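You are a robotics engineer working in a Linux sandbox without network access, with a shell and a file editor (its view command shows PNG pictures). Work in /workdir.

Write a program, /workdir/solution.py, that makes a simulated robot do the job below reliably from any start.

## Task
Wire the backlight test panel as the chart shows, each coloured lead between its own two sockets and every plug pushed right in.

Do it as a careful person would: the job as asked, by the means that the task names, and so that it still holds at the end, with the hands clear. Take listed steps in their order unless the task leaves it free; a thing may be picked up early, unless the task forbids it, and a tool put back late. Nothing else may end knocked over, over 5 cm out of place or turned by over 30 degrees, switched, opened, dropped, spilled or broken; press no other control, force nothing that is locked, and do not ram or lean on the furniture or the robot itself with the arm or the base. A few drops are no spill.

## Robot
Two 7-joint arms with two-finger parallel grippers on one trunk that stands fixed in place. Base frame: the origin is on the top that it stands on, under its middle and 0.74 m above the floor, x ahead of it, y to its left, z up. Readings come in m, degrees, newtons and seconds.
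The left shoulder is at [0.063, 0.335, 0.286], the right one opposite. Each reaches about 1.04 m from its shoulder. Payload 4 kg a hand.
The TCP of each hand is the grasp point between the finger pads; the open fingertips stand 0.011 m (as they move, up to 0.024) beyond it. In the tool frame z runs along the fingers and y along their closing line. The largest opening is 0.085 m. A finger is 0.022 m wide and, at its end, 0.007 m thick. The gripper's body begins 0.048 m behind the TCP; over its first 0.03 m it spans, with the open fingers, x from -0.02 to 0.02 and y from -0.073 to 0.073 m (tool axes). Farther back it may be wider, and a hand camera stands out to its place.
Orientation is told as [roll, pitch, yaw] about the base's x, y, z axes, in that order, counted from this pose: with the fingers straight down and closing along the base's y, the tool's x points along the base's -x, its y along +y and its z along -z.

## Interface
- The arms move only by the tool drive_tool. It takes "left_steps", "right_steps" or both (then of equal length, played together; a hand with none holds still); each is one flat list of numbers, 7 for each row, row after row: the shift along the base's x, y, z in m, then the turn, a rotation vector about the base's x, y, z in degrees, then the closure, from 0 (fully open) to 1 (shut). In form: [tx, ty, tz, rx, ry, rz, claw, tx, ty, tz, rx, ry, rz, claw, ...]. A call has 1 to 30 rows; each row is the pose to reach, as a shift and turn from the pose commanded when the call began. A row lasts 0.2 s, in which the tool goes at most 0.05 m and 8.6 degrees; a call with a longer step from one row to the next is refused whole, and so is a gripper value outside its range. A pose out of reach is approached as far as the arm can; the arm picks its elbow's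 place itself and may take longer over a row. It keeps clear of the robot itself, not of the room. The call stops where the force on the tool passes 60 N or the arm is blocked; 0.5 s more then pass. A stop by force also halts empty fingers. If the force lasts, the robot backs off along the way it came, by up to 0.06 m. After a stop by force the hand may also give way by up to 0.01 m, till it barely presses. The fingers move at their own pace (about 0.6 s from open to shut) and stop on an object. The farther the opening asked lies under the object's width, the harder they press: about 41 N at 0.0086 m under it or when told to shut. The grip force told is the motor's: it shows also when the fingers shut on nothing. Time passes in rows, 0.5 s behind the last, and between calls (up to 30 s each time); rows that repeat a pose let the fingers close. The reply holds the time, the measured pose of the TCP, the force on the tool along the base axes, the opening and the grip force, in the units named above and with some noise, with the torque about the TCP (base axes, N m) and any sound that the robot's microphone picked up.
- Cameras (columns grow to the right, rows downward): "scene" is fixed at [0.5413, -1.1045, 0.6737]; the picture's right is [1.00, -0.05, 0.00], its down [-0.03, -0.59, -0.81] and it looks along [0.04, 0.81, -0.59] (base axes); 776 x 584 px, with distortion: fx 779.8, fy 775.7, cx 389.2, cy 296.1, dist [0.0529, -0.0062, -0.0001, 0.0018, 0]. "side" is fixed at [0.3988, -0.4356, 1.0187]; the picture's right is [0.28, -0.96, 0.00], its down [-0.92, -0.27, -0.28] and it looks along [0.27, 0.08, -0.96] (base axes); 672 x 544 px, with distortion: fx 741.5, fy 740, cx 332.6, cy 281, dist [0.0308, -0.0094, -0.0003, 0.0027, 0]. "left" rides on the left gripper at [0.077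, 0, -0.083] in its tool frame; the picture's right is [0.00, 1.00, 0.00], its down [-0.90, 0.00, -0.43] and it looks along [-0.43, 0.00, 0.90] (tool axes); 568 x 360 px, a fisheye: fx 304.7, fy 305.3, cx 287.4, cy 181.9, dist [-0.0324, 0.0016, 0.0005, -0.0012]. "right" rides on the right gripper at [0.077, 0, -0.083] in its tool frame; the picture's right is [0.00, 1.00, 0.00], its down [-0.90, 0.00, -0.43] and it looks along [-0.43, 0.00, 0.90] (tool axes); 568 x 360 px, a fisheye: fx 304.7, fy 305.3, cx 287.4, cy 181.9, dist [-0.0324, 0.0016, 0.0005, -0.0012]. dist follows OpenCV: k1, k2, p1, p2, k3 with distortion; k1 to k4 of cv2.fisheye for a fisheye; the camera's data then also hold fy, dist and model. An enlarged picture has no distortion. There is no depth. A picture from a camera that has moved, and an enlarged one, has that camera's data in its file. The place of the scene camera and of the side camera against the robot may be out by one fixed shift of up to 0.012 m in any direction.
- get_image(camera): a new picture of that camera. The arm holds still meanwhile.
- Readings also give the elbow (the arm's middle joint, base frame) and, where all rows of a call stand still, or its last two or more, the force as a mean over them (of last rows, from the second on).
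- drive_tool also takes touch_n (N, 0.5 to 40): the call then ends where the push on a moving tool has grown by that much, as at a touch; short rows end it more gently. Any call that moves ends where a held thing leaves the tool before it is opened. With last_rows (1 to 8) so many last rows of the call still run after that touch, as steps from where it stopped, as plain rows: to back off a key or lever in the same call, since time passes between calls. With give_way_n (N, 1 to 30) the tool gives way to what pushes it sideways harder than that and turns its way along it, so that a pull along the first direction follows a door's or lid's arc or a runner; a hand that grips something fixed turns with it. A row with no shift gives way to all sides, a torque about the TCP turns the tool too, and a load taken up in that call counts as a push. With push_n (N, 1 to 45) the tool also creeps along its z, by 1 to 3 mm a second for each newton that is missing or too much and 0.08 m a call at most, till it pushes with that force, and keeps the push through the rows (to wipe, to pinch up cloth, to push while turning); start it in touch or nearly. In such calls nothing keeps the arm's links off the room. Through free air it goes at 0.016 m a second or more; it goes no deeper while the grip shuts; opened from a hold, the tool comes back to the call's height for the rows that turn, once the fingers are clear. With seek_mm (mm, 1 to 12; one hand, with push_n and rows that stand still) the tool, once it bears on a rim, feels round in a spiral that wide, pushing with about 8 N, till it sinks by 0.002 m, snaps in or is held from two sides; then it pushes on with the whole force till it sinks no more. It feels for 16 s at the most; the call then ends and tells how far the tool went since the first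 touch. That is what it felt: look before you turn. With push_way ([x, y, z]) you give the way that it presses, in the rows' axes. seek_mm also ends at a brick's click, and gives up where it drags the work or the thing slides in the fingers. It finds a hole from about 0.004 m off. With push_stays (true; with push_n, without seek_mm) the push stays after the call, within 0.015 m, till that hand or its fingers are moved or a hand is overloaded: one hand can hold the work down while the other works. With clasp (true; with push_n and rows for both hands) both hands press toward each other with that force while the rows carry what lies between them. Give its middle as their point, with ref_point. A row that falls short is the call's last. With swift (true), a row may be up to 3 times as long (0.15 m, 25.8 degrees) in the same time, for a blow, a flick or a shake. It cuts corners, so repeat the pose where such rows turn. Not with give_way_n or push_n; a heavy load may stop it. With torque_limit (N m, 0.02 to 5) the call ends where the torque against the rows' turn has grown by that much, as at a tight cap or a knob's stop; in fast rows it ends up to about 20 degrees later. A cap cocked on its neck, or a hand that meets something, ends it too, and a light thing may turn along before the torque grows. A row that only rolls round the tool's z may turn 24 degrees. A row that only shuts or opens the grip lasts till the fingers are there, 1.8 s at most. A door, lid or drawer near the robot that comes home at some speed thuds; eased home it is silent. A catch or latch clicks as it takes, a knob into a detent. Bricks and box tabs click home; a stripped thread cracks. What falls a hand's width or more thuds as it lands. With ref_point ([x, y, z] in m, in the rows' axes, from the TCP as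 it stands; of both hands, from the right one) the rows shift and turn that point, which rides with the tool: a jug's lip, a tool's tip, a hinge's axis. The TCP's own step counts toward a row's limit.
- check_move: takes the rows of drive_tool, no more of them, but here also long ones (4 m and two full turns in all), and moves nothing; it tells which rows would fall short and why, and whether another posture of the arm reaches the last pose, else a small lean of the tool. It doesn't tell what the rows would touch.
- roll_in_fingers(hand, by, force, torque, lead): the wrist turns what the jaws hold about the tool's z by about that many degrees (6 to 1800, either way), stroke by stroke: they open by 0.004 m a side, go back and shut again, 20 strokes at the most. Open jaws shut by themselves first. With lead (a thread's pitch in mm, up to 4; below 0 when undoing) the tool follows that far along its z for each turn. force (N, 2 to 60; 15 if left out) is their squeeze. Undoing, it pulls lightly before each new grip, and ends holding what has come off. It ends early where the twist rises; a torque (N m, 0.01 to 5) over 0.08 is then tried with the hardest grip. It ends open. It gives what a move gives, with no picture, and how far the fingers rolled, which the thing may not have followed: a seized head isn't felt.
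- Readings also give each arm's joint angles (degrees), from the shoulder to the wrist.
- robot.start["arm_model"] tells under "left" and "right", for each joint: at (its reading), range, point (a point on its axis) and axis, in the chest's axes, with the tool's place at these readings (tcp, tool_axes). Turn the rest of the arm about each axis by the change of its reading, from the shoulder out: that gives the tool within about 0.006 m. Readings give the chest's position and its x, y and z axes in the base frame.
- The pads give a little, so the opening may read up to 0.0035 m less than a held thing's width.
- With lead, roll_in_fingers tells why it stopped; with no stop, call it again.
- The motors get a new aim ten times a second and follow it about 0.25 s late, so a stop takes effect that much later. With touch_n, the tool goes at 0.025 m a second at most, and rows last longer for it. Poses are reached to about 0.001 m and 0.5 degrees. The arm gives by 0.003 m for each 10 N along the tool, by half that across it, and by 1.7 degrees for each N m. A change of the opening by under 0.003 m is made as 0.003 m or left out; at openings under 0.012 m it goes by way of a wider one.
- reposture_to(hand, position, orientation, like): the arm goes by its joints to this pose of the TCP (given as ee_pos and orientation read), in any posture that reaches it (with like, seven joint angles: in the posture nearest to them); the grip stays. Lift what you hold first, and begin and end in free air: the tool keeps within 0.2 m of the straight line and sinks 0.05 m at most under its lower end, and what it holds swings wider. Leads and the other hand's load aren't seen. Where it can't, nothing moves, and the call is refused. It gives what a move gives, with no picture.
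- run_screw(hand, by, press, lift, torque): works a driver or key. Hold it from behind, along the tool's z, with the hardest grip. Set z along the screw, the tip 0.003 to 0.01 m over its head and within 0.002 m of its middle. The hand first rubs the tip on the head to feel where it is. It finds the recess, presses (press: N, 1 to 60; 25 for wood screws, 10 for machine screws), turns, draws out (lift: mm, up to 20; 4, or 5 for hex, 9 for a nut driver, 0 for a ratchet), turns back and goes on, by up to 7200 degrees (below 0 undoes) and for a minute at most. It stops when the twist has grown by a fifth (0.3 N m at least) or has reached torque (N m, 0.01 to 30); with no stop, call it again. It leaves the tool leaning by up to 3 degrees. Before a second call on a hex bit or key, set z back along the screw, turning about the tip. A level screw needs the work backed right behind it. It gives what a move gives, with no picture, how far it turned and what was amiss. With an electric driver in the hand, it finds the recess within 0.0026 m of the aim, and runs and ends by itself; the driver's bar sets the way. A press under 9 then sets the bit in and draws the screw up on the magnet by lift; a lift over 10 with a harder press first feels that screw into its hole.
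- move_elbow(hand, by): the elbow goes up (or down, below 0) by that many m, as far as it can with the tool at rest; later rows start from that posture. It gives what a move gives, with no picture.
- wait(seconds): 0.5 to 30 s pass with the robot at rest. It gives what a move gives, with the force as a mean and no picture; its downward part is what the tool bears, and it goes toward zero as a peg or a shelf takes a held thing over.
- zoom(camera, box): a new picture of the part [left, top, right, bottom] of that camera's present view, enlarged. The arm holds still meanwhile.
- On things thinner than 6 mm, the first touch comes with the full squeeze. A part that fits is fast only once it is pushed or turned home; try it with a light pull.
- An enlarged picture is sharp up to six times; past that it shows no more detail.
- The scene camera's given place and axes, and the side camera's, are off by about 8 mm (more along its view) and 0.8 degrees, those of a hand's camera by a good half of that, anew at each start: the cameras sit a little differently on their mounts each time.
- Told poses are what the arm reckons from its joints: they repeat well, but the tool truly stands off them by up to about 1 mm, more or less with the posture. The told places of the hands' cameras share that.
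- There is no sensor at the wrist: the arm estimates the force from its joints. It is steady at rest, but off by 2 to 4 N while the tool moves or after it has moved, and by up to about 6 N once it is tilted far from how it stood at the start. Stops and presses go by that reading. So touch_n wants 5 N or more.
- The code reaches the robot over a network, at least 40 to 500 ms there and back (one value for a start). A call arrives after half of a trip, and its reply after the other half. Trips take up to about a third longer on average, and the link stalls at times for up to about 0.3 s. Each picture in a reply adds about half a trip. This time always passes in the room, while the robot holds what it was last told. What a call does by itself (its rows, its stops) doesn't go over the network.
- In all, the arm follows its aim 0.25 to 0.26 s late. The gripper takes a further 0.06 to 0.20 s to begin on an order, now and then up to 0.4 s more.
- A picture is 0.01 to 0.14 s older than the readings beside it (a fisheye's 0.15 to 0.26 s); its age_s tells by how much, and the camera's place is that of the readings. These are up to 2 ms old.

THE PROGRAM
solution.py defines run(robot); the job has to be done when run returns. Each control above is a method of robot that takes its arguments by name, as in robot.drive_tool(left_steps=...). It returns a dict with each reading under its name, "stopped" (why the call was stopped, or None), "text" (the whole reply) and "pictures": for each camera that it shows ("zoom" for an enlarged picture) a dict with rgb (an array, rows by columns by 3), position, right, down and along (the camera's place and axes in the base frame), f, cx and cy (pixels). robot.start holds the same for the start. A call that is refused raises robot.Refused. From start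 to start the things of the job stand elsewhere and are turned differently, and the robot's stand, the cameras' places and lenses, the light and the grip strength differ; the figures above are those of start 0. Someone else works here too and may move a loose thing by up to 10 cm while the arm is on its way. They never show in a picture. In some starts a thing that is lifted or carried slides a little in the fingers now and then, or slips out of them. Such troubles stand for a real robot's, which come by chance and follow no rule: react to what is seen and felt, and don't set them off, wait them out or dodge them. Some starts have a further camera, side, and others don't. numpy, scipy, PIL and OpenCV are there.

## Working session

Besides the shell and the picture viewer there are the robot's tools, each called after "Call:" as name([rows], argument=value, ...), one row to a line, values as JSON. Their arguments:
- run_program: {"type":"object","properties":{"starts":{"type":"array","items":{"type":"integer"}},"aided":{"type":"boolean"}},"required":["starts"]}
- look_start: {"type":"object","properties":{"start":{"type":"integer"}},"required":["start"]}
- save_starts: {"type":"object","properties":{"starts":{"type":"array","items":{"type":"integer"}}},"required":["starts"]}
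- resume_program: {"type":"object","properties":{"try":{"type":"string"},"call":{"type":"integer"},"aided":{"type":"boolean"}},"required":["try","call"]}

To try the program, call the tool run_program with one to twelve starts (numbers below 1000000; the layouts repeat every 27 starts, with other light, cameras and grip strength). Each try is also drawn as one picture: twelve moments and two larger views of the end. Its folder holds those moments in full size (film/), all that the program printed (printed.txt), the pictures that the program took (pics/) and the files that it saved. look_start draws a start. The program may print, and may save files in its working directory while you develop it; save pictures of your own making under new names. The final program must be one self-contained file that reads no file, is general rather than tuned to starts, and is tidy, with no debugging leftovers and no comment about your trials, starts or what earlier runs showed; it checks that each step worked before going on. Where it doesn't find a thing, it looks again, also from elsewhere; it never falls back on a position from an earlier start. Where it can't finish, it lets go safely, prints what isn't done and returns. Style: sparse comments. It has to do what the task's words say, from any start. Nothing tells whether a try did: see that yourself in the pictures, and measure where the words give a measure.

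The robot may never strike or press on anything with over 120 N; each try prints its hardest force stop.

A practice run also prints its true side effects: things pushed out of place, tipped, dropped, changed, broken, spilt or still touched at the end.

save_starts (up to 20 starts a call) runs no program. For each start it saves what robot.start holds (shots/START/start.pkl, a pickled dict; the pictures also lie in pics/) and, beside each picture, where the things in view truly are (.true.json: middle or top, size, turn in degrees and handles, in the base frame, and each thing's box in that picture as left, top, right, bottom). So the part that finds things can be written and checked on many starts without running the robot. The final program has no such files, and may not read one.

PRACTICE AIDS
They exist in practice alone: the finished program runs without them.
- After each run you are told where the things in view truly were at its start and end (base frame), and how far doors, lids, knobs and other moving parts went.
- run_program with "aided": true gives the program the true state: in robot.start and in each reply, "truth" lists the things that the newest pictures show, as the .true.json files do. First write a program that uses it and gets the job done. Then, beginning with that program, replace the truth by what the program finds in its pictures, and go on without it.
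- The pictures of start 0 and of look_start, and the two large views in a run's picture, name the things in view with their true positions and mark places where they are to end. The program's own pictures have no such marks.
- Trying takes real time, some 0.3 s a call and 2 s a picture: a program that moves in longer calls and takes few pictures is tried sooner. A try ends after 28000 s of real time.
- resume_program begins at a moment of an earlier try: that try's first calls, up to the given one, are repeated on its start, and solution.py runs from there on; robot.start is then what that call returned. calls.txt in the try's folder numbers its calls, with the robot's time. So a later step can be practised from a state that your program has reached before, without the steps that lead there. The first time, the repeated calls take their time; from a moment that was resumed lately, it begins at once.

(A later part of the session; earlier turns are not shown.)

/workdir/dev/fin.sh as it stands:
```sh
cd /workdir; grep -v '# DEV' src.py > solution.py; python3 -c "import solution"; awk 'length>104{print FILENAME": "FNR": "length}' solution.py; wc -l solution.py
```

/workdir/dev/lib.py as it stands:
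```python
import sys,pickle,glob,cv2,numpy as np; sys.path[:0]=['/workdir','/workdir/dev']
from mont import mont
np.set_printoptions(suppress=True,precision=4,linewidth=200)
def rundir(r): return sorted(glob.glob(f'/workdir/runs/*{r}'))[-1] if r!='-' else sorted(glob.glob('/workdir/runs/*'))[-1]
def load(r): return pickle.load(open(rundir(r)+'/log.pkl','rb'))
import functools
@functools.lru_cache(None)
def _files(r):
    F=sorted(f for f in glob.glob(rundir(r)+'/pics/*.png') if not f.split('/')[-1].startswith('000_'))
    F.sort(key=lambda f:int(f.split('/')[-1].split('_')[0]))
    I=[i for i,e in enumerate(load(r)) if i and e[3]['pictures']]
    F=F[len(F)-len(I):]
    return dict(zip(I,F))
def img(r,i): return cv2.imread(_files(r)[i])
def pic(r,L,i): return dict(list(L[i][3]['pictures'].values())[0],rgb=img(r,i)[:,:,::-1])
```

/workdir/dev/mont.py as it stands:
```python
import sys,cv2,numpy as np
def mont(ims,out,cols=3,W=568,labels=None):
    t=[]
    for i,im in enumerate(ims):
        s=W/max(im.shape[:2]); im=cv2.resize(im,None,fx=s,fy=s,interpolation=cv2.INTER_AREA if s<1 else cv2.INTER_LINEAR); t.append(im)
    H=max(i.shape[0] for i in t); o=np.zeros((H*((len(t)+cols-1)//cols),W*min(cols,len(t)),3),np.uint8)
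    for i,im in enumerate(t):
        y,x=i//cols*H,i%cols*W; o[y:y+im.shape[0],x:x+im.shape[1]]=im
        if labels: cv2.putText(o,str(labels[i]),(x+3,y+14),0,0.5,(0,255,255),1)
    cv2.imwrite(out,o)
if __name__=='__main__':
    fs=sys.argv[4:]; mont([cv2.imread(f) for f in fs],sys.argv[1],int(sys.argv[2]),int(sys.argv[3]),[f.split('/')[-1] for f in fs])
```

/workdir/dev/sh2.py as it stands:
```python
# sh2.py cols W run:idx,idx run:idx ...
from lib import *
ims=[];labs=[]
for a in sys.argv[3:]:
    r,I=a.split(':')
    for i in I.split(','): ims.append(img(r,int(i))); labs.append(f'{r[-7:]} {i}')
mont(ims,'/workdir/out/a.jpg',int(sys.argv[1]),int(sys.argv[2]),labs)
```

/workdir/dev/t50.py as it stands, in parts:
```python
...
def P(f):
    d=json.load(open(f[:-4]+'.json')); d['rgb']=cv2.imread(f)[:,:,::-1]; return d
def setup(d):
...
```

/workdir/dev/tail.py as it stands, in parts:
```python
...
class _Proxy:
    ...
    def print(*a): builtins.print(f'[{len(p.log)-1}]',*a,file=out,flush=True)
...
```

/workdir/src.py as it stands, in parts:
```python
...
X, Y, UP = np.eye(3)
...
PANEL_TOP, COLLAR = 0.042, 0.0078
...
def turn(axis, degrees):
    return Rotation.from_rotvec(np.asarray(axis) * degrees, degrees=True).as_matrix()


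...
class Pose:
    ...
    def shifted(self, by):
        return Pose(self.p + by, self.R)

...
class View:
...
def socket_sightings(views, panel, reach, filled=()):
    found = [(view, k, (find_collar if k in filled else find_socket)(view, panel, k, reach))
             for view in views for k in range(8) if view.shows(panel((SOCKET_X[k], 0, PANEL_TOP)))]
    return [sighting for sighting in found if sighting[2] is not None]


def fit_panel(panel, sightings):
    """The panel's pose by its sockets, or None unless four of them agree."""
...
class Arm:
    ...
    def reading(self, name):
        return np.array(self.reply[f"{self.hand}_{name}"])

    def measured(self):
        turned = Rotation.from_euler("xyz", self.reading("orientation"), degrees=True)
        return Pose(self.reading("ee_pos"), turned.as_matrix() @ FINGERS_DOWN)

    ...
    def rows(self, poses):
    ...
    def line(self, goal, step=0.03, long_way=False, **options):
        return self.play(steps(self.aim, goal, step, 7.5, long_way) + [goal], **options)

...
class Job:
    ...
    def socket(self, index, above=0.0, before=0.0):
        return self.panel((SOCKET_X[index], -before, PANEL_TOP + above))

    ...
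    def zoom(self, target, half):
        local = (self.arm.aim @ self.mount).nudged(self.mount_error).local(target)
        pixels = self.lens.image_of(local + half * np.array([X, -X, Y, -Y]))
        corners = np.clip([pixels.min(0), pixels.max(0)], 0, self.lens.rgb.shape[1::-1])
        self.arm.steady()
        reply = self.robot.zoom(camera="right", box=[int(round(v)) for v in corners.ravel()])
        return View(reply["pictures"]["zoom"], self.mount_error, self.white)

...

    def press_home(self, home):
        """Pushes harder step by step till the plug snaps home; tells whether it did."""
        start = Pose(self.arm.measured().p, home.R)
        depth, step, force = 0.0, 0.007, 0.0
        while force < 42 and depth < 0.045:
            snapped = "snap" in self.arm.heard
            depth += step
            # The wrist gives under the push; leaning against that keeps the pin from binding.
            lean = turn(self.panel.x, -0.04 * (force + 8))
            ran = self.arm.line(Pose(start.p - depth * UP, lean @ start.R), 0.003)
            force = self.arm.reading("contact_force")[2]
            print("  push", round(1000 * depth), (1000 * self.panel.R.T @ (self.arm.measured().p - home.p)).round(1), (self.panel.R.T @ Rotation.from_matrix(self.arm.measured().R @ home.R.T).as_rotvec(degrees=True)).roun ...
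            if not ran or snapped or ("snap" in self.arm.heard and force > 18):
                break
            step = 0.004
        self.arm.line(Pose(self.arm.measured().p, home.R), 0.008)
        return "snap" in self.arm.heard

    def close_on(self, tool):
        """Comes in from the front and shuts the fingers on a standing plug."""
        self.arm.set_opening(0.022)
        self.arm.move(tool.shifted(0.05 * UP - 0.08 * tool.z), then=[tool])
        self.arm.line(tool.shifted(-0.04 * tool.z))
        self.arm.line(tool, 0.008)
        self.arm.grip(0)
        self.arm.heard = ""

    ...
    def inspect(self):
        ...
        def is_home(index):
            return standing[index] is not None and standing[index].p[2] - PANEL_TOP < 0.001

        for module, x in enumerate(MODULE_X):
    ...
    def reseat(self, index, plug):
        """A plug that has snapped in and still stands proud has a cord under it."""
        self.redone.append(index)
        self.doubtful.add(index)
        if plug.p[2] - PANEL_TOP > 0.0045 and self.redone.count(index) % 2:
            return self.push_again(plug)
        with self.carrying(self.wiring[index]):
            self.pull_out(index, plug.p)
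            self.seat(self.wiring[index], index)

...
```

View /workdir/out/a.jpg

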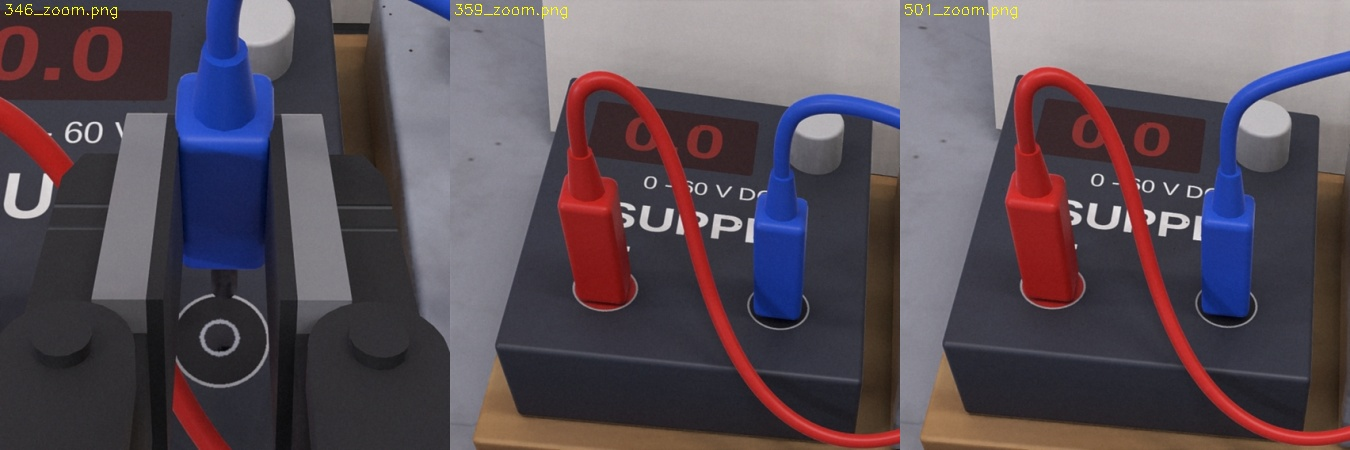

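```bash
cd /workdir/dev; cat res.py; cat tr.py; cat h3.py; ls ../runs | tr '\n' ' ' | tail -c 2500
```

```text
# res.py RUN CALL code.py : builds solution.py that restores the Job as it was after that call and runs go(job) from code.py
from lib import *
import os
r,c=sys.argv[1],int(sys.argv[2])
st=pickle.load(open(rundir(r)+'/states.pkl','rb'))[c]
open('/workdir/dev/_x.py','w').write(f'''

def _back(v, robot):
    if isinstance(v, tuple) and v and isinstance(v[0], str) and v[0][0] == '#':
        if v[0] == '#Pose': return Pose(v[1], np.array(v[2]))
        if v[0] == '#arr': return np.array(v[1])
        if v[0] == '#View': return View(dict(_back(v[1], robot), rgb=np.zeros(v[2])))
        o = object.__new__(globals()[v[0][1:]]); o.__dict__.update(_back(v[1], robot), robot=robot, reply=robot.start); return o
    if isinstance(v, (list, tuple)): return type(v)(_back(x, robot) for x in v)
    if isinstance(v, dict): return {{k: _back(x, robot) for k, x in v.items()}}
    return v
def run(robot):
    job = _back({st!r}, robot); _jobs.append(job)
    if 'right_ee_pos' not in robot.start: job.arm.reply = job.helper.reply = robot.wait(seconds=0.5)
    go(job)
'''+open(sys.argv[3]).read())
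os.system('sh /workdir/dev/mk.sh dev/_x.py')
# tr.py run name a b : truth changes in panel frame
from lib import *
from src import flat_pose
L=load(sys.argv[1]); seen=[]
P=next(t for e in L for t in e[3].get('truth',[]) if 'panel' in t['name']); P=flat_pose(*P['centre'][:2],P['yaw'])@flat_pose(0,-.03,0)
for i in range(int(sys.argv[3]),min(len(L),int(sys.argv[4])+1)):
    if not L[i][3]['pictures']: continue
    for t in L[i][3].get('truth',[]):
        key=(t['name'],tuple(t['centre']))
        if any(n in t['name'] for n in sys.argv[2].split(',')) and key not in seen:
            seen.append(key); print(i,L[i][1][-18:],t['name'][:10],(1000*P.local(t['centre'])).round().astype(int),t['yaw'],t['tilt'])
def go(job):
    for k,v in dict(redone=[],untangled=set(),setbacks=0,confirmed=set()).items(): job.__dict__.setdefault(k,v)
    job.doubtful|=set(DOUBT)
    def snap(name):
        f=getattr(Job,name)
        def g(self,*a,**k):
            r=f(self,*a,**k); job.robot.get_image(camera='scene'); return r
        setattr(Job,name,g)
    _mv=Arm.move
    def mv(self,*a,**k):
        try: _mv(self,*a,**k)
        finally:
            if 'touch_n' in k: job.robot.get_image(camera='scene')
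    Arm.move=mv
    job.wire(); job.report()
003_start0 004_start0 005_start0 006_start0 007_start24 007_start7 008_start0 009_start0 010_start0 011_start0 011_start1 011_start2 011_start3 011_start4 011_start5 012_start0 013_start5 014_start24 014_start6 014_start7 015_start24 015_start6 015_start7 015_start8 016_start6 017_start6 018_start6 019_start6 020_start1 020_start24 020_start6 020_start7 021_start28 021_start33 021_start34 021_start51 022_start60 022_start61 022_start78 023_start78 024_start78 025_start78 026_start36 026_start37 026_start38 026_start39 026_start40 026_start41 026_start42 026_start43 026_start44 027_start38 028_start36 029_start37 030_start45 030_start46 030_start47 030_start48 030_start49 030_start50 030_start52 030_start53 030_start63 030_start65 031_start109 031_start114 031_start115 031_start118 031_start132 031_start134 032_start109 032_start114 032_start132 032_start53 033_start135 033_start137 033_start138 033_start139 033_start140 033_start143 033_start144 033_start146 033_start147 033_start148 033_start149 033_start159 034_start132 035_start132 036_start114 037_start114 038_start114 039_start141 039_start142 039_start159 039_start168 039_start169 039_start186 040_start114 041_start141 042_start159 043_start141 044_start141 045_start159 046_start141 047_start159 048_start109 048_start141 048_start142 048_start159 048_start186 049_start141 049_start142 049_start186 050_start217 050_start222 050_start223 050_start225 050_start226 050_start239 050_start240 050_start242 051_start159 051_start217 051_start222 051_start223 052_start168 052_start186 052_start222 052_start223 053_start219 053_start228 053_start230 053_start236 054_start219 055_start230 056_start244 056_start245 056_start247 056_start249 056_start250 056_start252 
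```

```bash
cd /workdir/dev && for g in '031_*' '032_*' '033_*' '034_*' '050_*' '053_*'; do (timeout 500 python3 t50.py "$g" 2>&1 | tail -12 | cut -c1-150) & done; wait
```

```text
/workdir/runs/034_start132 no panel
032_start109 [[], [], [], [], [], [], [], []]
032_start114 [[], [], [], [], [], [], [], []]
032_start132 [[], [], [], [], [], [], [], []]
/032_start53 [[], [], [], [], [], [], [], []]
053_start219 [[], [], [], [], [], [], [], []]
053_start228 [[-0.16], [-0.25], [-0.67], [-0.13], [0.05], [-0.06], [0.19], [0.08]]
053_start230 [[-0.1], [-0.51], [-0.33], [-0.29], [None, None, 0.98], [-0.14, -0.11, -0.21], [0.38], [-0.03]]
053_start236 [[-0.49], [-0.28], [-0.46], [-0.22], [-0.03], [-0.27], [-0.05], [-0.23]]
/workdir/runs/031_start109 no panel
031_start114 [[-0.14], [-0.45], [-0.33], [-0.43], [-0.05], [-0.29], [0.01], [-0.26]]
031_start115 [[-0.2], [-0.14], [-0.46], [-0.1], [0.17], [-0.17], [0.09], [-0.48]]
031_start118 [[-0.01], [-0.18], [-0.63], [-0.47], [-0.46], [-0.37], [-0.56], [-0.33]]
031_start132 [[-0.05], [-0.47], [-0.67], [-0.42], [0.01], [-0.3], [-0.14], [-0.37]]
031_start134 [[0.26], [-0.35], [-0.5], [-0.53], [-0.11], [-0.21], [-0.17], [-0.44]]
/workdir/runs/050_start217 no panel
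050_start222 [[-0.04], [-0.31], [-0.75], [-0.48], [0.37], [-0.21], [-0.41], [-0.2]]
050_start223 [[None, None, None], [None, None, None], [], [], [], [], [], []]
050_start225 [[0.17], [-0.1], [-0.35], [-0.3], [0.11], [-0.18], [0.08], [-0.22]]
050_start226 [[0.16], [-0.18], [-0.5], [-0.44], [0.16], [-0.39], [-0.21], [-0.34]]
050_start239 [[], [], [], [], [-0.76], [None], [None, None, None], [None, None, None]]
050_start240 [[0.04], [-0.43], [-0.48], [-0.27], [0.18], [-0.07], [0.01], [-0.3]]
/workdir/runs/050_start242 no panel
033_start135 [[-0.0], [-0.19], [-0.51], [-0.29], [0.22], [-0.2], [0.0], [-0.16]]
033_start137 [[None, None], [-0.51, None], [None, None], [None, None], [], [], [None], [None]]
033_start138 [[0.05], [-0.14], [-0.28], [-0.03], [0.48], [-0.27], [-0.02], [-0.17]]
033_start139 [[0.06], [-0.2], [-0.14], [-0.26], [0.26], [-0.23], [-0.25], [-0.29]]
033_start140 [[None, None, None], [None, None, None], [], [], [], [], [], []]
033_start143 [[], [], [], [], [None, None], [None, None], [], []]
033_start144 [[0.06], [-0.24], [-0.31], [-0.23], [0.1], [-0.2], [0.15], [-0.24]]
033_start146 [[0.23], [-0.09], [-0.43], [-0.45], [0.12], [-0.35], [0.05], [-0.34]]
033_start147 [[None, None, None, None, None], [None, None, None, None, -0.32], [None], [None], [], [], [], []]
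033_start148 [[], [], [None, None], [-0.72, None], [None, None], [None, None], [None], [None]]
033_start149 [[0.13], [-0.19], [-0.59], [-0.12], [0.34], [-0.25], [0.18], [-0.18]]
/workdir/runs/033_start159 no panel
```

```bash
cd /workdir/dev && cat > res2.py <<'E'
# res2.py RUN SURVEYPIC_A SURVEYPIC_B SEATED code.py : resume build for a clean run (state rebuilt from its pictures)
from t50 import *
d=rundir(sys.argv[1]); F,err,white,panel=setup(d)
seated=set(eval(sys.argv[4]))
V=[S.View(P(f'{d}/pics/{int(n):03d}_zoom.png'),err,white) for n in sys.argv[2:4]]
panel=S.fit_panel(panel,S.socket_sightings(V,panel,0.012,seated)); panel=S.fit_panel(panel,S.socket_sightings(V,panel,0.005,seated))
lens=json.load(open(d+'/pics/000_right.json'))
st=pickle.load(open(rundir('053_start228')+'/states.pkl','rb'))[200]
J=st[1]
print({k:(v if len(repr(v))<200 else '...') for k,v in J.items()}); print(J['arm']); print(J['lens']); print(lens)
J.update(mount_error=('#arr',err.tolist()),white=('#arr',white.tolist()),panel=('#Pose',panel.p.tolist(),panel.R.tolist()),seated=seated,confirmed=set(seated),doubtful=set(),failures=[],redone=[],untangled=set(),place=None,posture=None,setbacks=0)
J['lens']=('#View',lens,J['lens'][2])
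src=open('res.py').read()
body=src[src.index("open('/workdir/dev/_x.py'"):].replace('sys.argv[3]','sys.argv[5]')
exec(body)
E
cat > p1.py <<'E'
def tz(job,tag):
    job.zoom(job.socket(1,0.01),0.035)
    e=job.robot.log[-1][3]
    print(tag,[(t['centre'],t.get('tilt')) for t in e.get('truth',[]) if 'blue banana' in t['name']],'F',job.arm.reading('contact_force'),'p',job.arm.measured().p,'open',job.arm.reading('opening'),'heard',job.arm.heard)
def go(job):
    arm=job.arm
    print(job.robot.start['text'][:900])
    arm.closure=1; arm.aim=arm.measured(); arm.heard=''; arm.still=False
    tz(job,'pressed')
    arm.aim=arm.measured()
    for k in range(4):
        arm.line(arm.aim.shifted(-0.003*UP),0.003); tz(job,f'more {k}')
E
python3 res2.py 056_start244 318 319 '[0,2,3,6]' p1.py
```

```text
{'arm': '...', 'helper': '...', 'lens': '...', 'mount': '...', 'mount_error': ('#arr', [-0.003801679848147315, 0.0012231118536392776, 0.005664209697958311, 0.0002661125699952383, 0.00236482143744609, 0.0057079252328488175]), 'white': ('#arr', [1.0306580066680908, 1.0, 1.057794213294983]), 'panel': ('#Pose', [0.6906095364401702, -0.37926961426803973, 0.0], [[0.7118820126958567, 0.7022990815885332, 0.0], [-0.7022990815885332, 0.7118820126958567, 0.0], [0.0, 0.0, 1.0]]), 'place': None, 'wiring': ['red', 'blue', 'red', 'yellow', 'green', 'blue', 'yellow', 'green'], 'cords': '...', 'held': '...', 'seated': {3, 6}, 'doubtful': {5}, 'confirmed': {3, 6}, 'failures': [('#arr', [0.5081379522256568, -0.2847591455830156, 0.0059790413905654784]), ('#arr', [0.8021250501662405, -0.6322365797816378, 0.0060219293944925026])], 'redone': [], 'untangled': set(), 'freeing': 0, 'setbacks': 1}
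('#Arm', {'hand': 'right', 'aim': ('#Pose', [0.580294313965717, -0.4815956757536179, 0.15742021744357243], [[0.5429740003873986, 0.7106117986647869, 0.44744844004835005], [0.4933919652015895, -0.7011282753234974, 0.5147654905065138], [0.6795171841666839, -0.05873681247986219, -0.7313045762757722]]), 'closure': 0.0, 'heard': 'snap', 'still': True, 'shoulder': ('#arr', [0.0588, -0.3353, 0.286])})
('#View', {'position': ('#arr', [0.2946, -0.5249, 0.4438]), 'right': ('#arr', [0.0007, 1.0, 0.0009]), 'down': ('#arr', [0.9024, -0.001, 0.431]), 'along': ('#arr', [0.431, 0.0006, -0.9024]), 'f': 304.7, 'cx': 287.4, 'cy': 181.9, 'fy': 305.3, 'dist': ('#arr', [-0.0324, 0.0016, 0.0005, -0.0012]), 'model': 'fisheye', 'age_s': 0.186}, (360, 568, 3))
{'position': [0.4038, -0.5936, 0.3745], 'right': [0.0022, 1.0, -0.0021], 'down': [0.9026, -0.001, 0.4305], 'along': [0.4305, -0.0028, -0.9026], 'f': 304.7, 'cx': 287.4, 'cy': 181.9, 'fy': 305.3, 'dist': [-0.0324, 0.0016, 0.0005, -0.0012], 'model': 'fisheye', 'age_s': 0.23}
```

Call:
resume_program(try="056_start244", call=308, aided=true)

```text
start 244: the program ran to its end; ended at 463 s after 14 calls; force stops 0; side effects: tl blue lead a is still touched; tl red lead is still touched; picture: runs/057_start244/film.png
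truly, at the start (base frame, m): red patch lead middle [0.693, -0.445, 0.003]; red banana plug middle [0.566, -0.319, 0.006], turned 119.0 degrees; red banana plug middle [0.82, -0.57, 0.006], turned 126.0 degrees; yellow patch lead middle [0.609, -0.27, 0.003]; yellow banana plug middle [0.503, -0.127, 0.008], turned 127.0 degrees; yellow banana plug middle [0.714, -0.414, 0.006], turned 120.0 degrees; green patch lead middle [0.611, -0.483, 0.003]; green banana plug middle [0.478, -0.364, 0.006], turned 115.0 degrees; green banana plug middle [0.744, -0.602, 0.006], turned 142.0 degrees; blue patch lead middle [0.587, -0.417, 0.003]; blue banana plug middle [0.511, -0.255, 0.006], turned 133.0 degrees; blue banana plug middle [0.662, -0.579, 0.006], turned -66.0 degrees
truly, at the end (base frame, m): red patch lead middle [0.625, -0.224, 0.071]; red banana plug middle [0.575, -0.174, 0.054], turned -45.0 degrees; red banana plug middle [0.646, -0.245, 0.054], turned -135.0 degrees; yellow patch lead middle [0.76, -0.311, 0.135]; yellow banana plug middle [0.677, -0.275, 0.054], turned 43.0 degrees; yellow banana plug middle [0.788, -0.385, 0.054], turned -136.0 degrees; green patch lead middle [0.613, -0.481, 0.003]; green banana plug middle [0.478, -0.364, 0.006], turned 98.0 degrees; green banana plug middle [0.744, -0.602, 0.006], turned 124.0 degrees; blue patch lead middle [0.632, -0.327, 0.063]; blue banana plug middle [0.606, -0.205, 0.054], turned 45.0 degrees; blue banana plug middle [0.62, -0.493, 0.009], turned 176.0 degrees; backlight test panel middle [0.718, -0.274, 0.028], turned -45.0 degrees; wiring chart middle [0.837, -0.153, 0.133], turned -45.0 degrees
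```

```bash
cd /workdir/dev; cat ../runs/057_start244/out.txt | cut -c1-1000; python3 sh2.py 3 420 057_start244:2,5,14
```

```text
[0] t: 449.3
left_ee_pos: [0.3922, 0.2846, 0.3863]
left_orientation: [-0.1, 0.1, 19.9]
left_contact_force: [1.0, 1.6, -0.1]
left_ft_torque: [-0.27, 0.04, 0.08]
left_opening: 0.0851
left_grasp_force: 0.1
left_joint angles: [-19.7, 4.2, -29.5, 88.2, 2.0, 88.2, 150.3]
left_elbow: [0.084, 0.3451, 0.7063]
right_ee_pos: [0.5898, -0.2218, 0.0685]
right_orientation: [-0.1, 68.4, -134.7]
right_contact_force: [-1.5, -1.7, 18.2]
right_ft_torque: [0.3, 0.18, 0.72]
right_opening: 0.0118
right_grasp_force: 44.6
right_joint angles: [-57.8, 87.1, -61.0, 122.7, 21.1, -20.5, 73.9]
right_elbow: [0.2761, -0.6899, 0.313]
right joints allow a turn about the tool's z of: [350.0, -200.0]
chest position: [-0.0002, 0.0, 0.2858]
chest axes: [[1.0, 0.0, 0.0003], [0.0, 1.0, -0.0001], [-0.0003, 0.0001, 1.0]]
heard: snap
[2] pressed [([0.606, -0.205, 0.055], 0), ([0.62, -0.493, 0.009], 81)] F [-1.5 -1.7 18.2] p [ 0.5898 -0.2218  0.0685] open 0.0118 heard 
[5] more 0 [([0.606, -0.205, 0.054], 0), ([0.62, -0.493, 0.009], 81)] F [-2.5 -2.6 22.5] p [ 0.5897 -0.2217  0.0672] open 0.0118 heard 
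[8] more 1 [([0.606, -0.205, 0.054], 0), ([0.62, -0.493, 0.009], 81)] F [-3.4 -2.8 28.6] p [ 0.5897 -0.2217  0.0672] open 0.0118 heard 
[11] more 2 [([0.606, -0.205, 0.054], 0), ([0.62, -0.493, 0.009], 81)] F [-4.  -3.2 32.2] p [ 0.5897 -0.2217  0.0671] open 0.0118 heard 
[14] more 3 [([0.606, -0.205, 0.054], 0), ([0.62, -0.493, 0.009], 81)] F [-4.6 -3.7 37.5] p [ 0.5897 -0.2218  0.0669] open 0.0118 heard 
```

View /workdir/out/a.jpg

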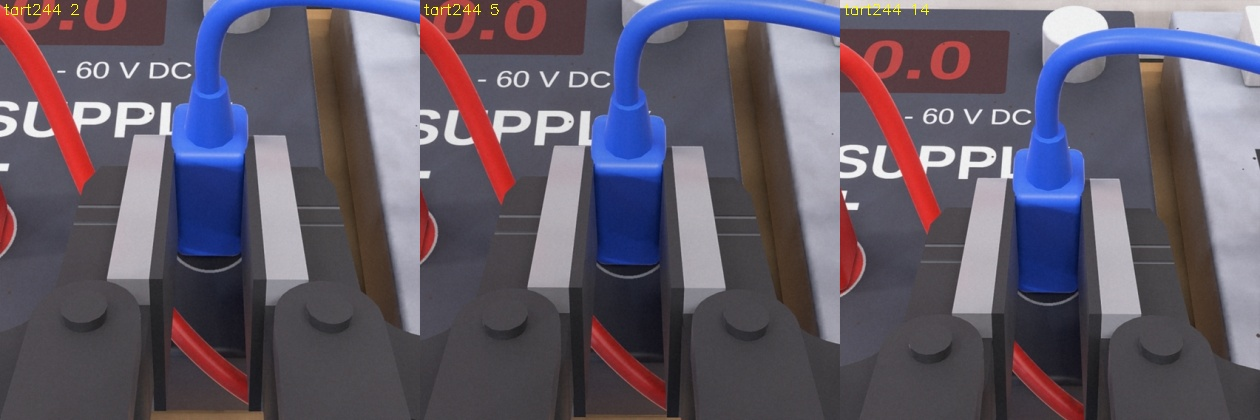

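```bash
cd /workdir/dev; cat > t51.py <<'E'
from lib import *
import os
for d in sorted(sum([glob.glob('/workdir/runs/'+g) for g in sys.argv[1:]],[])):
    if not os.path.exists(d+'/log.pkl'): continue
    L=pickle.load(open(d+'/log.pkl','rb')); seq=[]; rows=[]
    for e in L:
        if e[0]=='drive_tool' and 'press_home' in e[1]: seq.append(e[3])
        elif seq:
            z0=seq[-2]['right_ee_pos'][2]
            rows.append(' '.join(f"{q['right_contact_force'][2]:.0f}@{1000*(q['right_ee_pos'][2]-z0):.1f}{'*' if 'snap' in str(q.get('heard','')) else ''}" for q in seq[:-1][-3:])); g=seq[0]['right_grasp_force']; seq=[]
    if rows: print(d[-12:],g,' | '.join(rows[:8]))
E
python3 t51.py '050_*' '053_*' '033_*' '031_*'
```

```text
031_start109 32.8 15@4.5 15@0.0* 21@0.0 | 12@4.9 14@1.9* 19@0.0 | 13@2.1 16@0.1* 23@0.0 | 16@4.7 15@0.0* 22@0.0 | 10@4.8 10@0.5* 16@0.0 | 16@5.3 19@4.3 19@0.0* | 6@4.4 7@1.1* 12@0.0 | 13@4.0 14@0.1* 19@0.0
031_start114 34.2 10@4.8 11@0.1* 16@0.0 | 11@4.5 10@0.7* 18@0.0 | 15@5.8 19@4.8 19@0.0* | 10@2.6 10@0.2* 18@0.0 | 11@4.1 12@0.2* 18@0.0 | 15@4.1 15@0.1* 21@0.0 | 19@5.0 19@2.2 22@0.0* | 13@2.1 16@0.2* 21@0.0
031_start115 31.4 15@4.5 17@1.2* 21@0.0 | 14@2.9 14@0.0* 19@0.0 | 18@4.5 18@0.5* 25@0.0 | 11@4.1 13@0.1* 18@0.0 | 12@5.1 18@3.9 19@0.0* | 17@5.1 17@0.5* 23@0.0 | 16@2.6 17@0.1* 22@0.0 | 14@5.0 16@2.7 18@0.0*
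031_start118 34.7 16@4.9 15@0.1* 21@0.0 | 17@4.3 16@0.0* 22@0.0 | 10@2.0 15@0.1* 23@0.0 | 14@4.7 18@3.8 18@0.0* | 12@2.6 15@0.0* 23@0.0 | 14@4.5 14@0.0* 21@0.0 | 16@5.2 20@4.2 20@0.0* | 12@2.6 14@0.0* 21@0.0
031_start132 36.6 12@4.3 11@0.4* 16@0.0 | 12@4.5 16@0.1* 20@0.0 | 9@4.7 9@0.0* 14@0.0 | 8@4.3 7@0.1* 14@0.0 | 14@4.7 11@0.1* 19@0.0 | 6@3.4 7@0.2* 14@0.0 | 11@4.8 14@1.5* 17@0.0 | 4@3.9 7@0.1* 15@0.0
031_start134 30.9 12@4.6 13@0.0* 18@0.0 | 9@3.2 10@0.0* 17@0.0 | 10@4.3 11@1.0* 17@0.0 | 9@4.2 10@0.2* 15@0.0 | 12@4.8 13@0.9* 19@0.0 | 11@4.1 11@0.0* 18@0.0 | 15@4.2 15@0.0* 21@0.0 | 9@4.9 8@0.2* 14@0.0
033_start135 33.5 8@3.9 9@0.7* 13@0.0 | 16@5.2 20@4.5 20@0.0* | 17@4.4 16@0.1* 22@0.0 | 10@3.3 11@0.1* 20@0.0 | 12@4.1 12@0.1* 18@0.0 | 14@5.4 19@3.9 21@0.0* | 13@4.3 14@0.1* 18@0.0 | 9@4.2 10@1.0* 15@0.0
033_start138 40.7 18@4.8 17@0.1* 21@0.0 | 22@6.9 25@5.6 22@0.0* | 11@4.7 10@0.2* 18@0.0 | 15@5.2 20@4.1 20@0.0* | 17@4.6 16@0.2* 22@0.0 | 13@4.6 12@0.2* 18@0.0 | 12@2.2 14@0.1* 19@0.0 | 14@5.0 20@3.9 20@0.0*
033_start139 29.7 11@4.0 12@0.7* 19@0.0 | 14@2.3 17@0.2* 24@0.0 | 10@1.8 14@0.1* 18@0.0 | 11@4.1 12@0.1* 18@0.0 | 13@5.2 17@4.2 18@0.0* | 10@4.3 12@0.1* 18@0.0 | 12@4.4 12@1.0* 16@0.0 | 14@5.2 20@4.1 19@0.0*
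033_start144 26.0 14@4.5 16@0.2* 23@0.0 | 14@2.8 16@0.1* 22@0.0 | 9@4.1 10@0.4* 14@0.0 | 18@4.7 16@0.2* 20@0.0 | 9@4.3 10@0.4* 17@0.0 | 35@0.0 42@0.0 48@0.0 | 33@0.3 39@0.3 45@0.0 | 14@4.2 14@0.3* 21@0.0
033_start146 42.7 15@4.2 15@0.1* 22@0.0 | 18@4.6 22@3.9 24@0.0* | 11@2.9 12@0.0* 17@0.0 | 9@4.6 11@0.3* 18@0.0 | 15@4.8 23@3.9 24@0.0* | 16@5.4 21@4.2 20@0.0* | 17@4.7 21@4.1 20@0.0* | 18@4.7 17@0.0* 23@0.0
033_start149 27.9 16@4.6 15@0.1* 22@0.0 | 6@4.5 7@0.2* 12@0.0 | 7@2.9 9@0.1* 16@0.0 | 8@4.5 9@1.4* 13@0.0 | 16@5.4 20@4.0 21@0.0* | 10@2.0 13@0.1* 21@0.0 | 9@3.9 9@0.2* 14@0.0 | 19@5.8 23@4.2 23@0.0*
050_start217 43.4 11@4.8 9@1.5* 14@0.0 | 10@2.5 13@-0.1* 18@0.0 | 17@4.4 17@0.1* 25@0.0 | 16@3.7 18@0.1* 24@0.0 | 15@5.0 16@1.3* 19@0.0 | 20@4.2 18@0.1* 24@0.0 | 16@4.4 15@0.0* 20@0.0 | 14@5.6 18@4.7 18@0.0*
050_start222 31.7 14@4.1 14@0.2* 22@0.0 | 18@5.1 27@4.9 20@0.0* | 19@4.0 17@0.1* 24@0.0 | 10@2.1 15@0.1* 23@0.0 | 12@3.9 15@0.1* 20@0.0 | 16@4.9 20@4.1 22@0.0* | 11@5.0 10@0.6* 17@0.0 | 10@4.6 11@0.1* 15@0.0
050_start225 30.1 7@4.2 6@0.2* 13@0.0 | 15@4.4 16@0.1* 20@0.0 | 16@4.4 18@3.7 19@0.0* | 15@5.4 20@4.3 20@0.0* | 9@4.3 8@0.9* 13@0.0 | 7@4.5 6@0.5* 13@0.0 | 15@4.2 15@0.2* 22@0.0 | 13@4.1 12@0.1* 19@0.0
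050_start226 30.5 10@2.6 14@0.1* 20@0.0 | 16@4.7 16@1.6* 20@0.0 | 11@2.5 15@0.1* 23@0.0 | 14@5.3 19@4.3 19@0.0* | 15@5.1 20@3.9 21@0.0* | 14@4.7 13@0.0* 20@0.0 | 16@5.1 20@4.4 19@0.0* | 14@5.1 18@4.3 18@0.0*
050_start240 32.7 11@4.2 12@0.4* 16@0.0 | 8@4.7 9@1.1* 14@0.0 | 14@4.4 13@0.0* 18@0.0 | 9@4.1 10@0.1* 17@0.0 | 10@1.8 13@0.1* 20@0.0 | 18@4.5 17@0.1* 23@0.0 | 14@4.1 15@0.1* 20@0.0 | 8@4.8 9@1.2* 15@0.0
053_start219 30.0 13@4.8 18@3.8 18@0.0* | 15@4.2 16@0.0* 21@0.0 | 36@0.4 42@0.3 49@0.0 | 14@1.7 18@0.0* 26@0.0 | 13@3.5 18@2.2 20@0.0* | 18@4.7 21@3.8 21@0.0* | 17@4.8 15@0.2* 21@0.0 | 15@4.7 16@0.2* 23@0.0
053_start228 24.4 12@4.1 11@0.0* 16@0.0 | 11@4.6 10@0.2* 15@0.0 | 10@4.3 10@0.3* 17@0.0 | 12@5.3 17@4.0 18@0.0* | 19@4.9 18@0.2* 24@0.0 | 24@1.0 29@0.4 32@0.0* | 9@2.6 11@0.0* 17@0.0 | 16@4.7 21@3.8 19@0.0*
053_start230 26.8 10@4.3 11@1.2* 16@0.0 | 18@5.3 22@4.5 21@0.0* | 9@2.4 14@0.1* 20@0.0 | 18@4.9 23@4.2 22@0.0* | 9@4.5 12@1.0* 15@0.0 | 17@4.9 16@0.2* 23@0.0 | 34@2.2 38@0.3 42@0.0* | 20@1.9 25@0.4 30@0.0*
053_start236 42.0 15@4.1 15@0.0* 21@0.0 | 13@4.7 12@0.2* 19@0.0 | 12@2.2 14@0.0* 20@0.0 | 10@4.7 10@1.2* 14@0.0 | 13@4.1 13@0.1* 18@0.0 | 16@4.5 17@0.0* 22@0.0 | 8@5.2 10@1.2* 15@0.0 | 11@4.5 10@0.2* 18@0.0
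```

```bash
cd /workdir && python3 - <<'E'
s=open('src.py').read()
a=s.index('    def press_home(self, home):'); b=s.index('    def close_on(self, tool):')
print(s[a:b])
new='''    def press_home(self, home):
        """Pushes harder step by step till the plug has snapped in and sinks no more."""
        start = Pose(self.arm.measured().p, home.R)
        force, since_snap = 0.0, 0
        for depth in np.arange(0.007, 0.048, 0.004):
            height = self.arm.measured().p[2]
            # The wrist gives under the push; leaning against that keeps the pin from binding.
            lean = turn(self.panel.x, -0.04 * (force + 8))
            since_snap += "snap" in self.arm.heard
            ran = self.arm.line(Pose(start.p - depth * UP, lean @ start.R), 0.003)
            force = self.arm.reading("contact_force")[2]
            sunk = height - self.arm.measured().p[2]
            if not ran or force > 42 or since_snap > 2 or (since_snap and sunk < 0.0005):
                break
        self.arm.line(Pose(self.arm.measured().p, home.R), 0.008)

'''
s=s[:a]+new+s[b:]
for o,n in (('standing[index].p[2] - PANEL_TOP < 0.001\n','standing[index].p[2] - PANEL_TOP < 0.0006\n'),
            ('still stands proud has a cord under it','still stands proud may have a cord under it')):
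    assert s.count(o)==1; s=s.replace(o,n)
open('src.py','w').write(s)
E
cp src.py dev/src_v11.py; sh dev/fin.sh; grep -n -i -E "truth|pickle|open\(|DEV" solution.py
```

```text
    def press_home(self, home):
        """Pushes harder step by step till the plug snaps home; tells whether it did."""
        start = Pose(self.arm.measured().p, home.R)
        depth, step, force = 0.0, 0.007, 0.0
        while force < 42 and depth < 0.045:
            snapped = "snap" in self.arm.heard
            depth += step
            # The wrist gives under the push; leaning against that keeps the pin from binding.
            lean = turn(self.panel.x, -0.04 * (force + 8))
            ran = self.arm.line(Pose(start.p - depth * UP, lean @ start.R), 0.003)
            force = self.arm.reading("contact_force")[2]
            print("  push", round(1000 * depth), (1000 * self.panel.R.T @ (self.arm.measured().p - home.p)).round(1), (self.panel.R.T @ Rotation.from_matrix(self.arm.measured().R @ home.R.T).as_rotvec(degrees=True)).round(1), (self.panel.R.T @ self.arm.reading("contact_force")).round(), self.arm.heard, self.arm.reply["stopped"] or "")  # DEV
            if not ran or snapped or ("snap" in self.arm.heard and force > 18):
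                break
            step = 0.004
        self.arm.line(Pose(self.arm.measured().p, home.R), 0.008)
        return "snap" in self.arm.heard


1382 solution.py
```

Call:
run_program(starts=[271,267,253,266,246,256], aided=false)

```text
start 271: the program ran to its end; ended at 625 s after 494 calls; force stops 0; side effects: none; picture: runs/058_start271/film.png
truly, at the start (base frame, m): red patch lead middle [0.693, -0.445, 0.003]; red banana plug middle [0.566, -0.319, 0.006], turned 119.0 degrees; red banana plug middle [0.82, -0.57, 0.006], turned 126.0 degrees; yellow patch lead middle [0.609, -0.27, 0.003]; yellow banana plug middle [0.503, -0.127, 0.008], turned 127.0 degrees; yellow banana plug middle [0.714, -0.414, 0.006], turned 120.0 degrees; green patch lead middle [0.611, -0.483, 0.003]; green banana plug middle [0.478, -0.364, 0.006], turned 115.0 degrees; green banana plug middle [0.744, -0.602, 0.006], turned 142.0 degrees; blue patch lead middle [0.587, -0.417, 0.003]; blue banana plug middle [0.511, -0.255, 0.006], turned 133.0 degrees; blue banana plug middle [0.662, -0.579, 0.006], turned -66.0 degrees
truly, at the end (base frame, m): red patch lead middle [0.613, -0.235, 0.078]; red banana plug middle [0.569, -0.18, 0.054], turned -44.0 degrees; red banana plug middle [0.642, -0.249, 0.054], turned -134.0 degrees; yellow patch lead middle [0.76, -0.307, 0.13]; yellow banana plug middle [0.674, -0.279, 0.054], turned 49.0 degrees; yellow banana plug middle [0.788, -0.385, 0.054], turned -135.0 degrees; green patch lead middle [0.751, -0.339, 0.111]; green banana plug middle [0.715, -0.317, 0.054], turned 136.0 degrees; green banana plug middle [0.82, -0.415, 0.054], turned -132.0 degrees; blue patch lead middle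 [0.688, -0.285, 0.132]; blue banana plug middle [0.601, -0.21, 0.054], turned 47.0 degrees; blue banana plug middle [0.747, -0.347, 0.054], turned 137.0 degrees; green lithium cell middle [0.906, -0.654, 0.038], turned -70.0 degrees; green lithium cell middle [0.937, -0.623, 0.038], turned -33.0 degrees; green lithium cell middle [0.931, -0.68, 0.038], turned -46.0 degrees; green lithium cell middle [0.962, -0.648, 0.038], turned -59.0 degrees
Trying again: a blue plug did not come up freely.
All four leads are wired as the chart shows.

start 267: the program ran to its end; ended at 697 s after 582 calls; force stops 0; side effects: none; picture: runs/058_start267/film.png
truly, at the start (base frame, m): red patch lead middle [0.501, -0.333, 0.004]; red banana plug middle [0.388, -0.195, 0.006], turned -165.0 degrees; red banana plug middle [0.611, -0.474, 0.006], turned 80.0 degrees; yellow patch lead middle [0.765, -0.389, 0.003]; yellow banana plug middle [0.607, -0.305, 0.006], turned -179.0 degrees; yellow banana plug middle [0.923, -0.472, 0.006], turned 154.0 degrees; green patch lead middle [0.644, -0.487, 0.005]; green banana plug middle [0.477, -0.476, 0.006], turned 45.0 degrees; green banana plug middle [0.802, -0.565, 0.006], turned -145.0 degrees; blue patch lead middle [0.547, -0.386, 0.003]; blue banana plug middle [0.387, -0.307, 0.006], turned 168.0 degrees; blue banana plug middle [0.707, -0.465, 0.006], turned 165.0 degrees
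truly, at the end (base frame, m): red patch lead middle [0.622, -0.199, 0.148]; red banana plug middle [0.568, -0.175, 0.054], turned 44.0 degrees; red banana plug middle [0.639, -0.246, 0.054], turned -134.0 degrees; yellow patch lead middle [0.751, -0.349, 0.13]; yellow banana plug middle [0.67, -0.277, 0.054], turned 46.0 degrees; yellow banana plug middle [0.781, -0.387, 0.054], turned -135.0 degrees; green patch lead middle [0.744, -0.354, 0.141]; green banana plug middle [0.71, -0.316, 0.054], turned 134.0 degrees; green banana plug middle [0.812, -0.418, 0.054], turned -135.0 degrees; blue patch lead middle [0.66, -0.26, 0.109]; blue banana plug middle [0.6, -0.206, 0.054], turned 135.0 degrees; blue banana plug middle [0.741, -0.348, 0.054], turned -134.0 degrees; green lithium cell middle [0.906, -0.654, 0.038], turned -70.0 degrees; green lithium cell middle [0.937, -0.623, 0.038], turned -33.0 degrees; green lithium cell middle [0.931, -0.68, 0.038], turned -46.0 degrees; green lithium cell middle [0.962, -0.648, 0.038], turned -59.0 degrees
Trying again: the plug in STRIP + did not come out.
Trying again: a blue plug did not come up freely.
All four leads are wired as the chart shows.

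start 253: the program ran to its end; ended at 562 s after 437 calls; force stops 0; side effects: none; picture: runs/058_start253/film.png
truly, at the start (base frame, m): red patch lead middle [0.511, -0.441, 0.004]; red banana plug middle [0.385, -0.32, 0.006], turned -133.0 degrees; red banana plug middle [0.641, -0.559, 0.006], turned 95.0 degrees; yellow patch lead middle [0.646, -0.413, 0.003]; yellow banana plug middle [0.518, -0.288, 0.006], turned 154.0 degrees; yellow banana plug middle [0.773, -0.538, 0.006], turned 160.0 degrees; green patch lead middle [0.575, -0.537, 0.004]; green banana plug middle [0.443, -0.422, 0.006], turned 113.0 degrees; green banana plug middle [0.701, -0.659, 0.006], turned -128.0 degrees; blue patch lead middle [0.593, -0.474, 0.003]; blue banana plug middle [0.465, -0.349, 0.006], turned 160.0 degrees; blue banana plug middle [0.72, -0.599, 0.006], turned 168.0 degrees; backlight test panel middle [0.711, -0.342, 0.028], turned -46.0 degrees
truly, at the end (base frame, m): red patch lead middle [0.633, -0.283, 0.142]; red banana plug middle [0.639, -0.312, 0.054], turned -45.0 degrees; red banana plug middle [0.569, -0.24, 0.054], turned -135.0 degrees; yellow patch lead middle [0.75, -0.391, 0.138]; yellow banana plug middle [0.67, -0.343, 0.054], turned 44.0 degrees; yellow banana plug middle [0.779, -0.455, 0.054], turned -135.0 degrees; green patch lead middle [0.75, -0.412, 0.139]; green banana plug middle [0.709, -0.383, 0.054], turned 134.0 degrees; green banana plug middle [0.809, -0.486, 0.054], turned -135.0 degrees; blue patch lead middle [0.687, -0.343, 0.131]; blue banana plug middle [0.6, -0.271, 0.054], turned 45.0 degrees; blue banana plug middle [0.739, -0.415, 0.054], turned 135.0 degrees; green lithium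 cell middle [0.906, -0.725, 0.038], turned -70.0 degrees; green lithium cell middle [0.937, -0.694, 0.038], turned -33.0 degrees; green lithium cell middle [0.931, -0.75, 0.038], turned -46.0 degrees; green lithium cell middle [0.962, -0.719, 0.038], turned -59.0 degrees
All four leads are wired as the chart shows.

start 266: the program ran to its end; ended at 579 s after 435 calls; force stops 0; side effects: none; picture: runs/058_start266/film.png
truly, at the start (base frame, m): red patch lead middle [0.537, -0.411, 0.003]; red banana plug middle [0.41, -0.286, 0.006], turned 114.0 degrees; red banana plug middle [0.664, -0.536, 0.006], turned 167.0 degrees; yellow patch lead middle [0.562, -0.322, 0.004]; yellow banana plug middle [0.449, -0.187, 0.006], turned 154.0 degrees; yellow banana plug middle [0.631, -0.479, 0.006], turned -108.0 degrees; green patch lead middle [0.509, -0.439, 0.003]; green banana plug middle [0.383, -0.312, 0.006], turned 121.0 degrees; green banana plug middle [0.634, -0.566, 0.006], turned 116.0 degrees; blue patch lead middle [0.659, -0.407, 0.003]; blue banana plug middle [0.535, -0.279, 0.006], turned -22.0 degrees; blue banana plug middle [0.781, -0.537, 0.006], turned 162.0 degrees; backlight test panel middle [0.735, -0.31, 0.028], turned -46.0 degrees; wiring chart middle [0.796, -0.115, 0.133], turned -46.0 degrees
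truly, at the end (base frame, m): red patch lead middle [0.649, -0.224, 0.145]; red banana plug middle [0.593, -0.208, 0.054], turned 46.0 degrees; red banana plug middle [0.663, -0.28, 0.054], turned -136.0 degrees; yellow patch lead middle [0.776, -0.352, 0.129]; yellow banana plug middle [0.694, -0.311, 0.054], turned -135.0 degrees; yellow banana plug middle [0.803, -0.422, 0.054], turned -46.0 degrees; green patch lead middle [0.792, -0.363, 0.124]; green banana plug middle [0.733, -0.351, 0.054], turned 133.0 degrees; green banana plug middle [0.834, -0.454, 0.054], turned -137.0 degrees; blue patch lead middle [0.715, -0.304, 0.132]; blue banana plug middle [0.624, -0.24, 0.054], turned 44.0 degrees; blue banana plug middle [0.764, -0.382, 0.054], turned -135.0 degrees; green lithium cell middle [0.906, -0.654, 0.038], turned -70.0 degrees; green lithium cell middle [0.937, -0.623, 0.038], turned -33.0 degrees; green lithium cell middle [0.931, -0.68, 0.038], turned -46.0 degrees; green lithium cell middle [0.962, -0.648, 0.038], turned -59.0 degrees
All four leads are wired as the chart shows.

start 246: the program ran to its end; ended at 638 s after 400 calls; force stops 0; side effects: none; picture: runs/058_start246/film.png
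truly, at the start (base frame, m): red patch lead middle [0.609, -0.477, 0.003]; red banana plug middle [0.477, -0.358, 0.006], turned -40.0 degrees; red banana plug middle [0.738, -0.601, 0.006], turned 116.0 degrees; yellow patch lead middle [0.69, -0.395, 0.003]; yellow banana plug middle [0.563, -0.269, 0.006], turned 154.0 degrees; yellow banana plug middle [0.817, -0.52, 0.006], turned 160.0 degrees; green patch lead middle [0.528, -0.423, 0.003]; green banana plug middle [0.428, -0.276, 0.006], turned 118.0 degrees; green banana plug middle [0.625, -0.572, 0.006], turned 79.0 degrees; blue patch lead middle [0.574, -0.344, 0.003]; blue banana plug middle [0.457, -0.209, 0.006], turned 155.0 degrees; blue banana plug middle [0.691, -0.479, 0.006], turned 163.0 degrees
truly, at the end (base frame, m): red patch lead middle [0.646, -0.204, 0.096]; red banana plug middle [0.567, -0.172, 0.054], turned 46.0 degrees; red banana plug middle [0.639, -0.242, 0.054], turned 135.0 degrees; yellow patch lead middle [0.747, -0.31, 0.141]; yellow banana plug middle [0.67, -0.272, 0.054], turned 46.0 degrees; yellow banana plug middle [0.781, -0.382, 0.054], turned -135.0 degrees; green patch lead middle [0.754, -0.34, 0.14]; green banana plug middle [0.71, -0.312, 0.054], turned 135.0 degrees; green banana plug middle [0.813, -0.413, 0.054], turned -134.0 degrees; blue patch lead middle [0.691, -0.265, 0.129]; blue banana plug middle [0.599, -0.202, 0.054], turned 46.0 degrees; blue banana plug middle [0.741, -0.343, 0.054], turned -134.0 degrees; green lithium cell middle [0.906, -0.654, 0.038], turned -70.0 degrees; green lithium cell middle [0.937, -0.623, 0.038], turned -33.0 degrees; green lithium cell middle [0.931, -0.68, 0.038], turned -46.0 degrees; green lithium cell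 middle [0.962, -0.648, 0.038], turned -59.0 degrees
All four leads are wired as the chart shows.

start 256: the program ran to its end; ended at 492 s after 404 calls; force stops 0; side effects: none; picture: runs/058_start256/film.png
truly, at the start (base frame, m): red patch lead middle [0.651, -0.543, 0.003]; red banana plug middle [0.522, -0.42, 0.006], turned 89.0 degrees; red banana plug middle [0.779, -0.667, 0.006], turned 115.0 degrees; yellow patch lead middle [0.632, -0.415, 0.003]; yellow banana plug middle [0.505, -0.29, 0.006], turned 154.0 degrees; yellow banana plug middle [0.76, -0.54, 0.006], turned 160.0 degrees; green patch lead middle [0.469, -0.465, 0.003]; green banana plug middle [0.345, -0.337, 0.006], turned 120.0 degrees; green banana plug middle [0.594, -0.593, 0.006], turned 116.0 degrees; blue patch lead middle [0.552, -0.423, 0.003]; blue banana plug middle [0.414, -0.31, 0.006], turned 155.0 degrees; blue banana plug middle [0.689, -0.538, 0.006], turned 157.0 degrees; backlight test panel middle [0.711, -0.362, 0.028], turned -44.0 degrees
truly, at the end (base frame, m): red patch lead middle [0.636, -0.287, 0.14]; red banana plug middle [0.567, -0.263, 0.054], turned 46.0 degrees; red banana plug middle [0.639, -0.333, 0.054], turned 136.0 degrees; yellow patch lead middle [0.753, -0.408, 0.136]; yellow banana plug middle [0.67, -0.364, 0.054], turned 45.0 degrees; yellow banana plug middle [0.782, -0.473, 0.054], turned -134.0 degrees; green patch lead middle [0.752, -0.43, 0.138]; green banana plug middle [0.71, -0.403, 0.054], turned 135.0 degrees; green banana plug middle [0.813, -0.504, 0.054], turned -134.0 degrees; blue patch lead middle [0.685, -0.339, 0.126]; blue banana plug middle [0.599, -0.294, 0.054], turned 134.0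 degrees; blue banana plug middle [0.742, -0.434, 0.054], turned -135.0 degrees; green lithium cell middle [0.906, -0.725, 0.038], turned -70.0 degrees; green lithium cell middle [0.937, -0.694, 0.038], turned -33.0 degrees; green lithium cell middle [0.931, -0.75, 0.038], turned -46.0 degrees; green lithium cell middle [0.962, -0.719, 0.038], turned -59.0 degrees
All four leads are wired as the chart shows.
```

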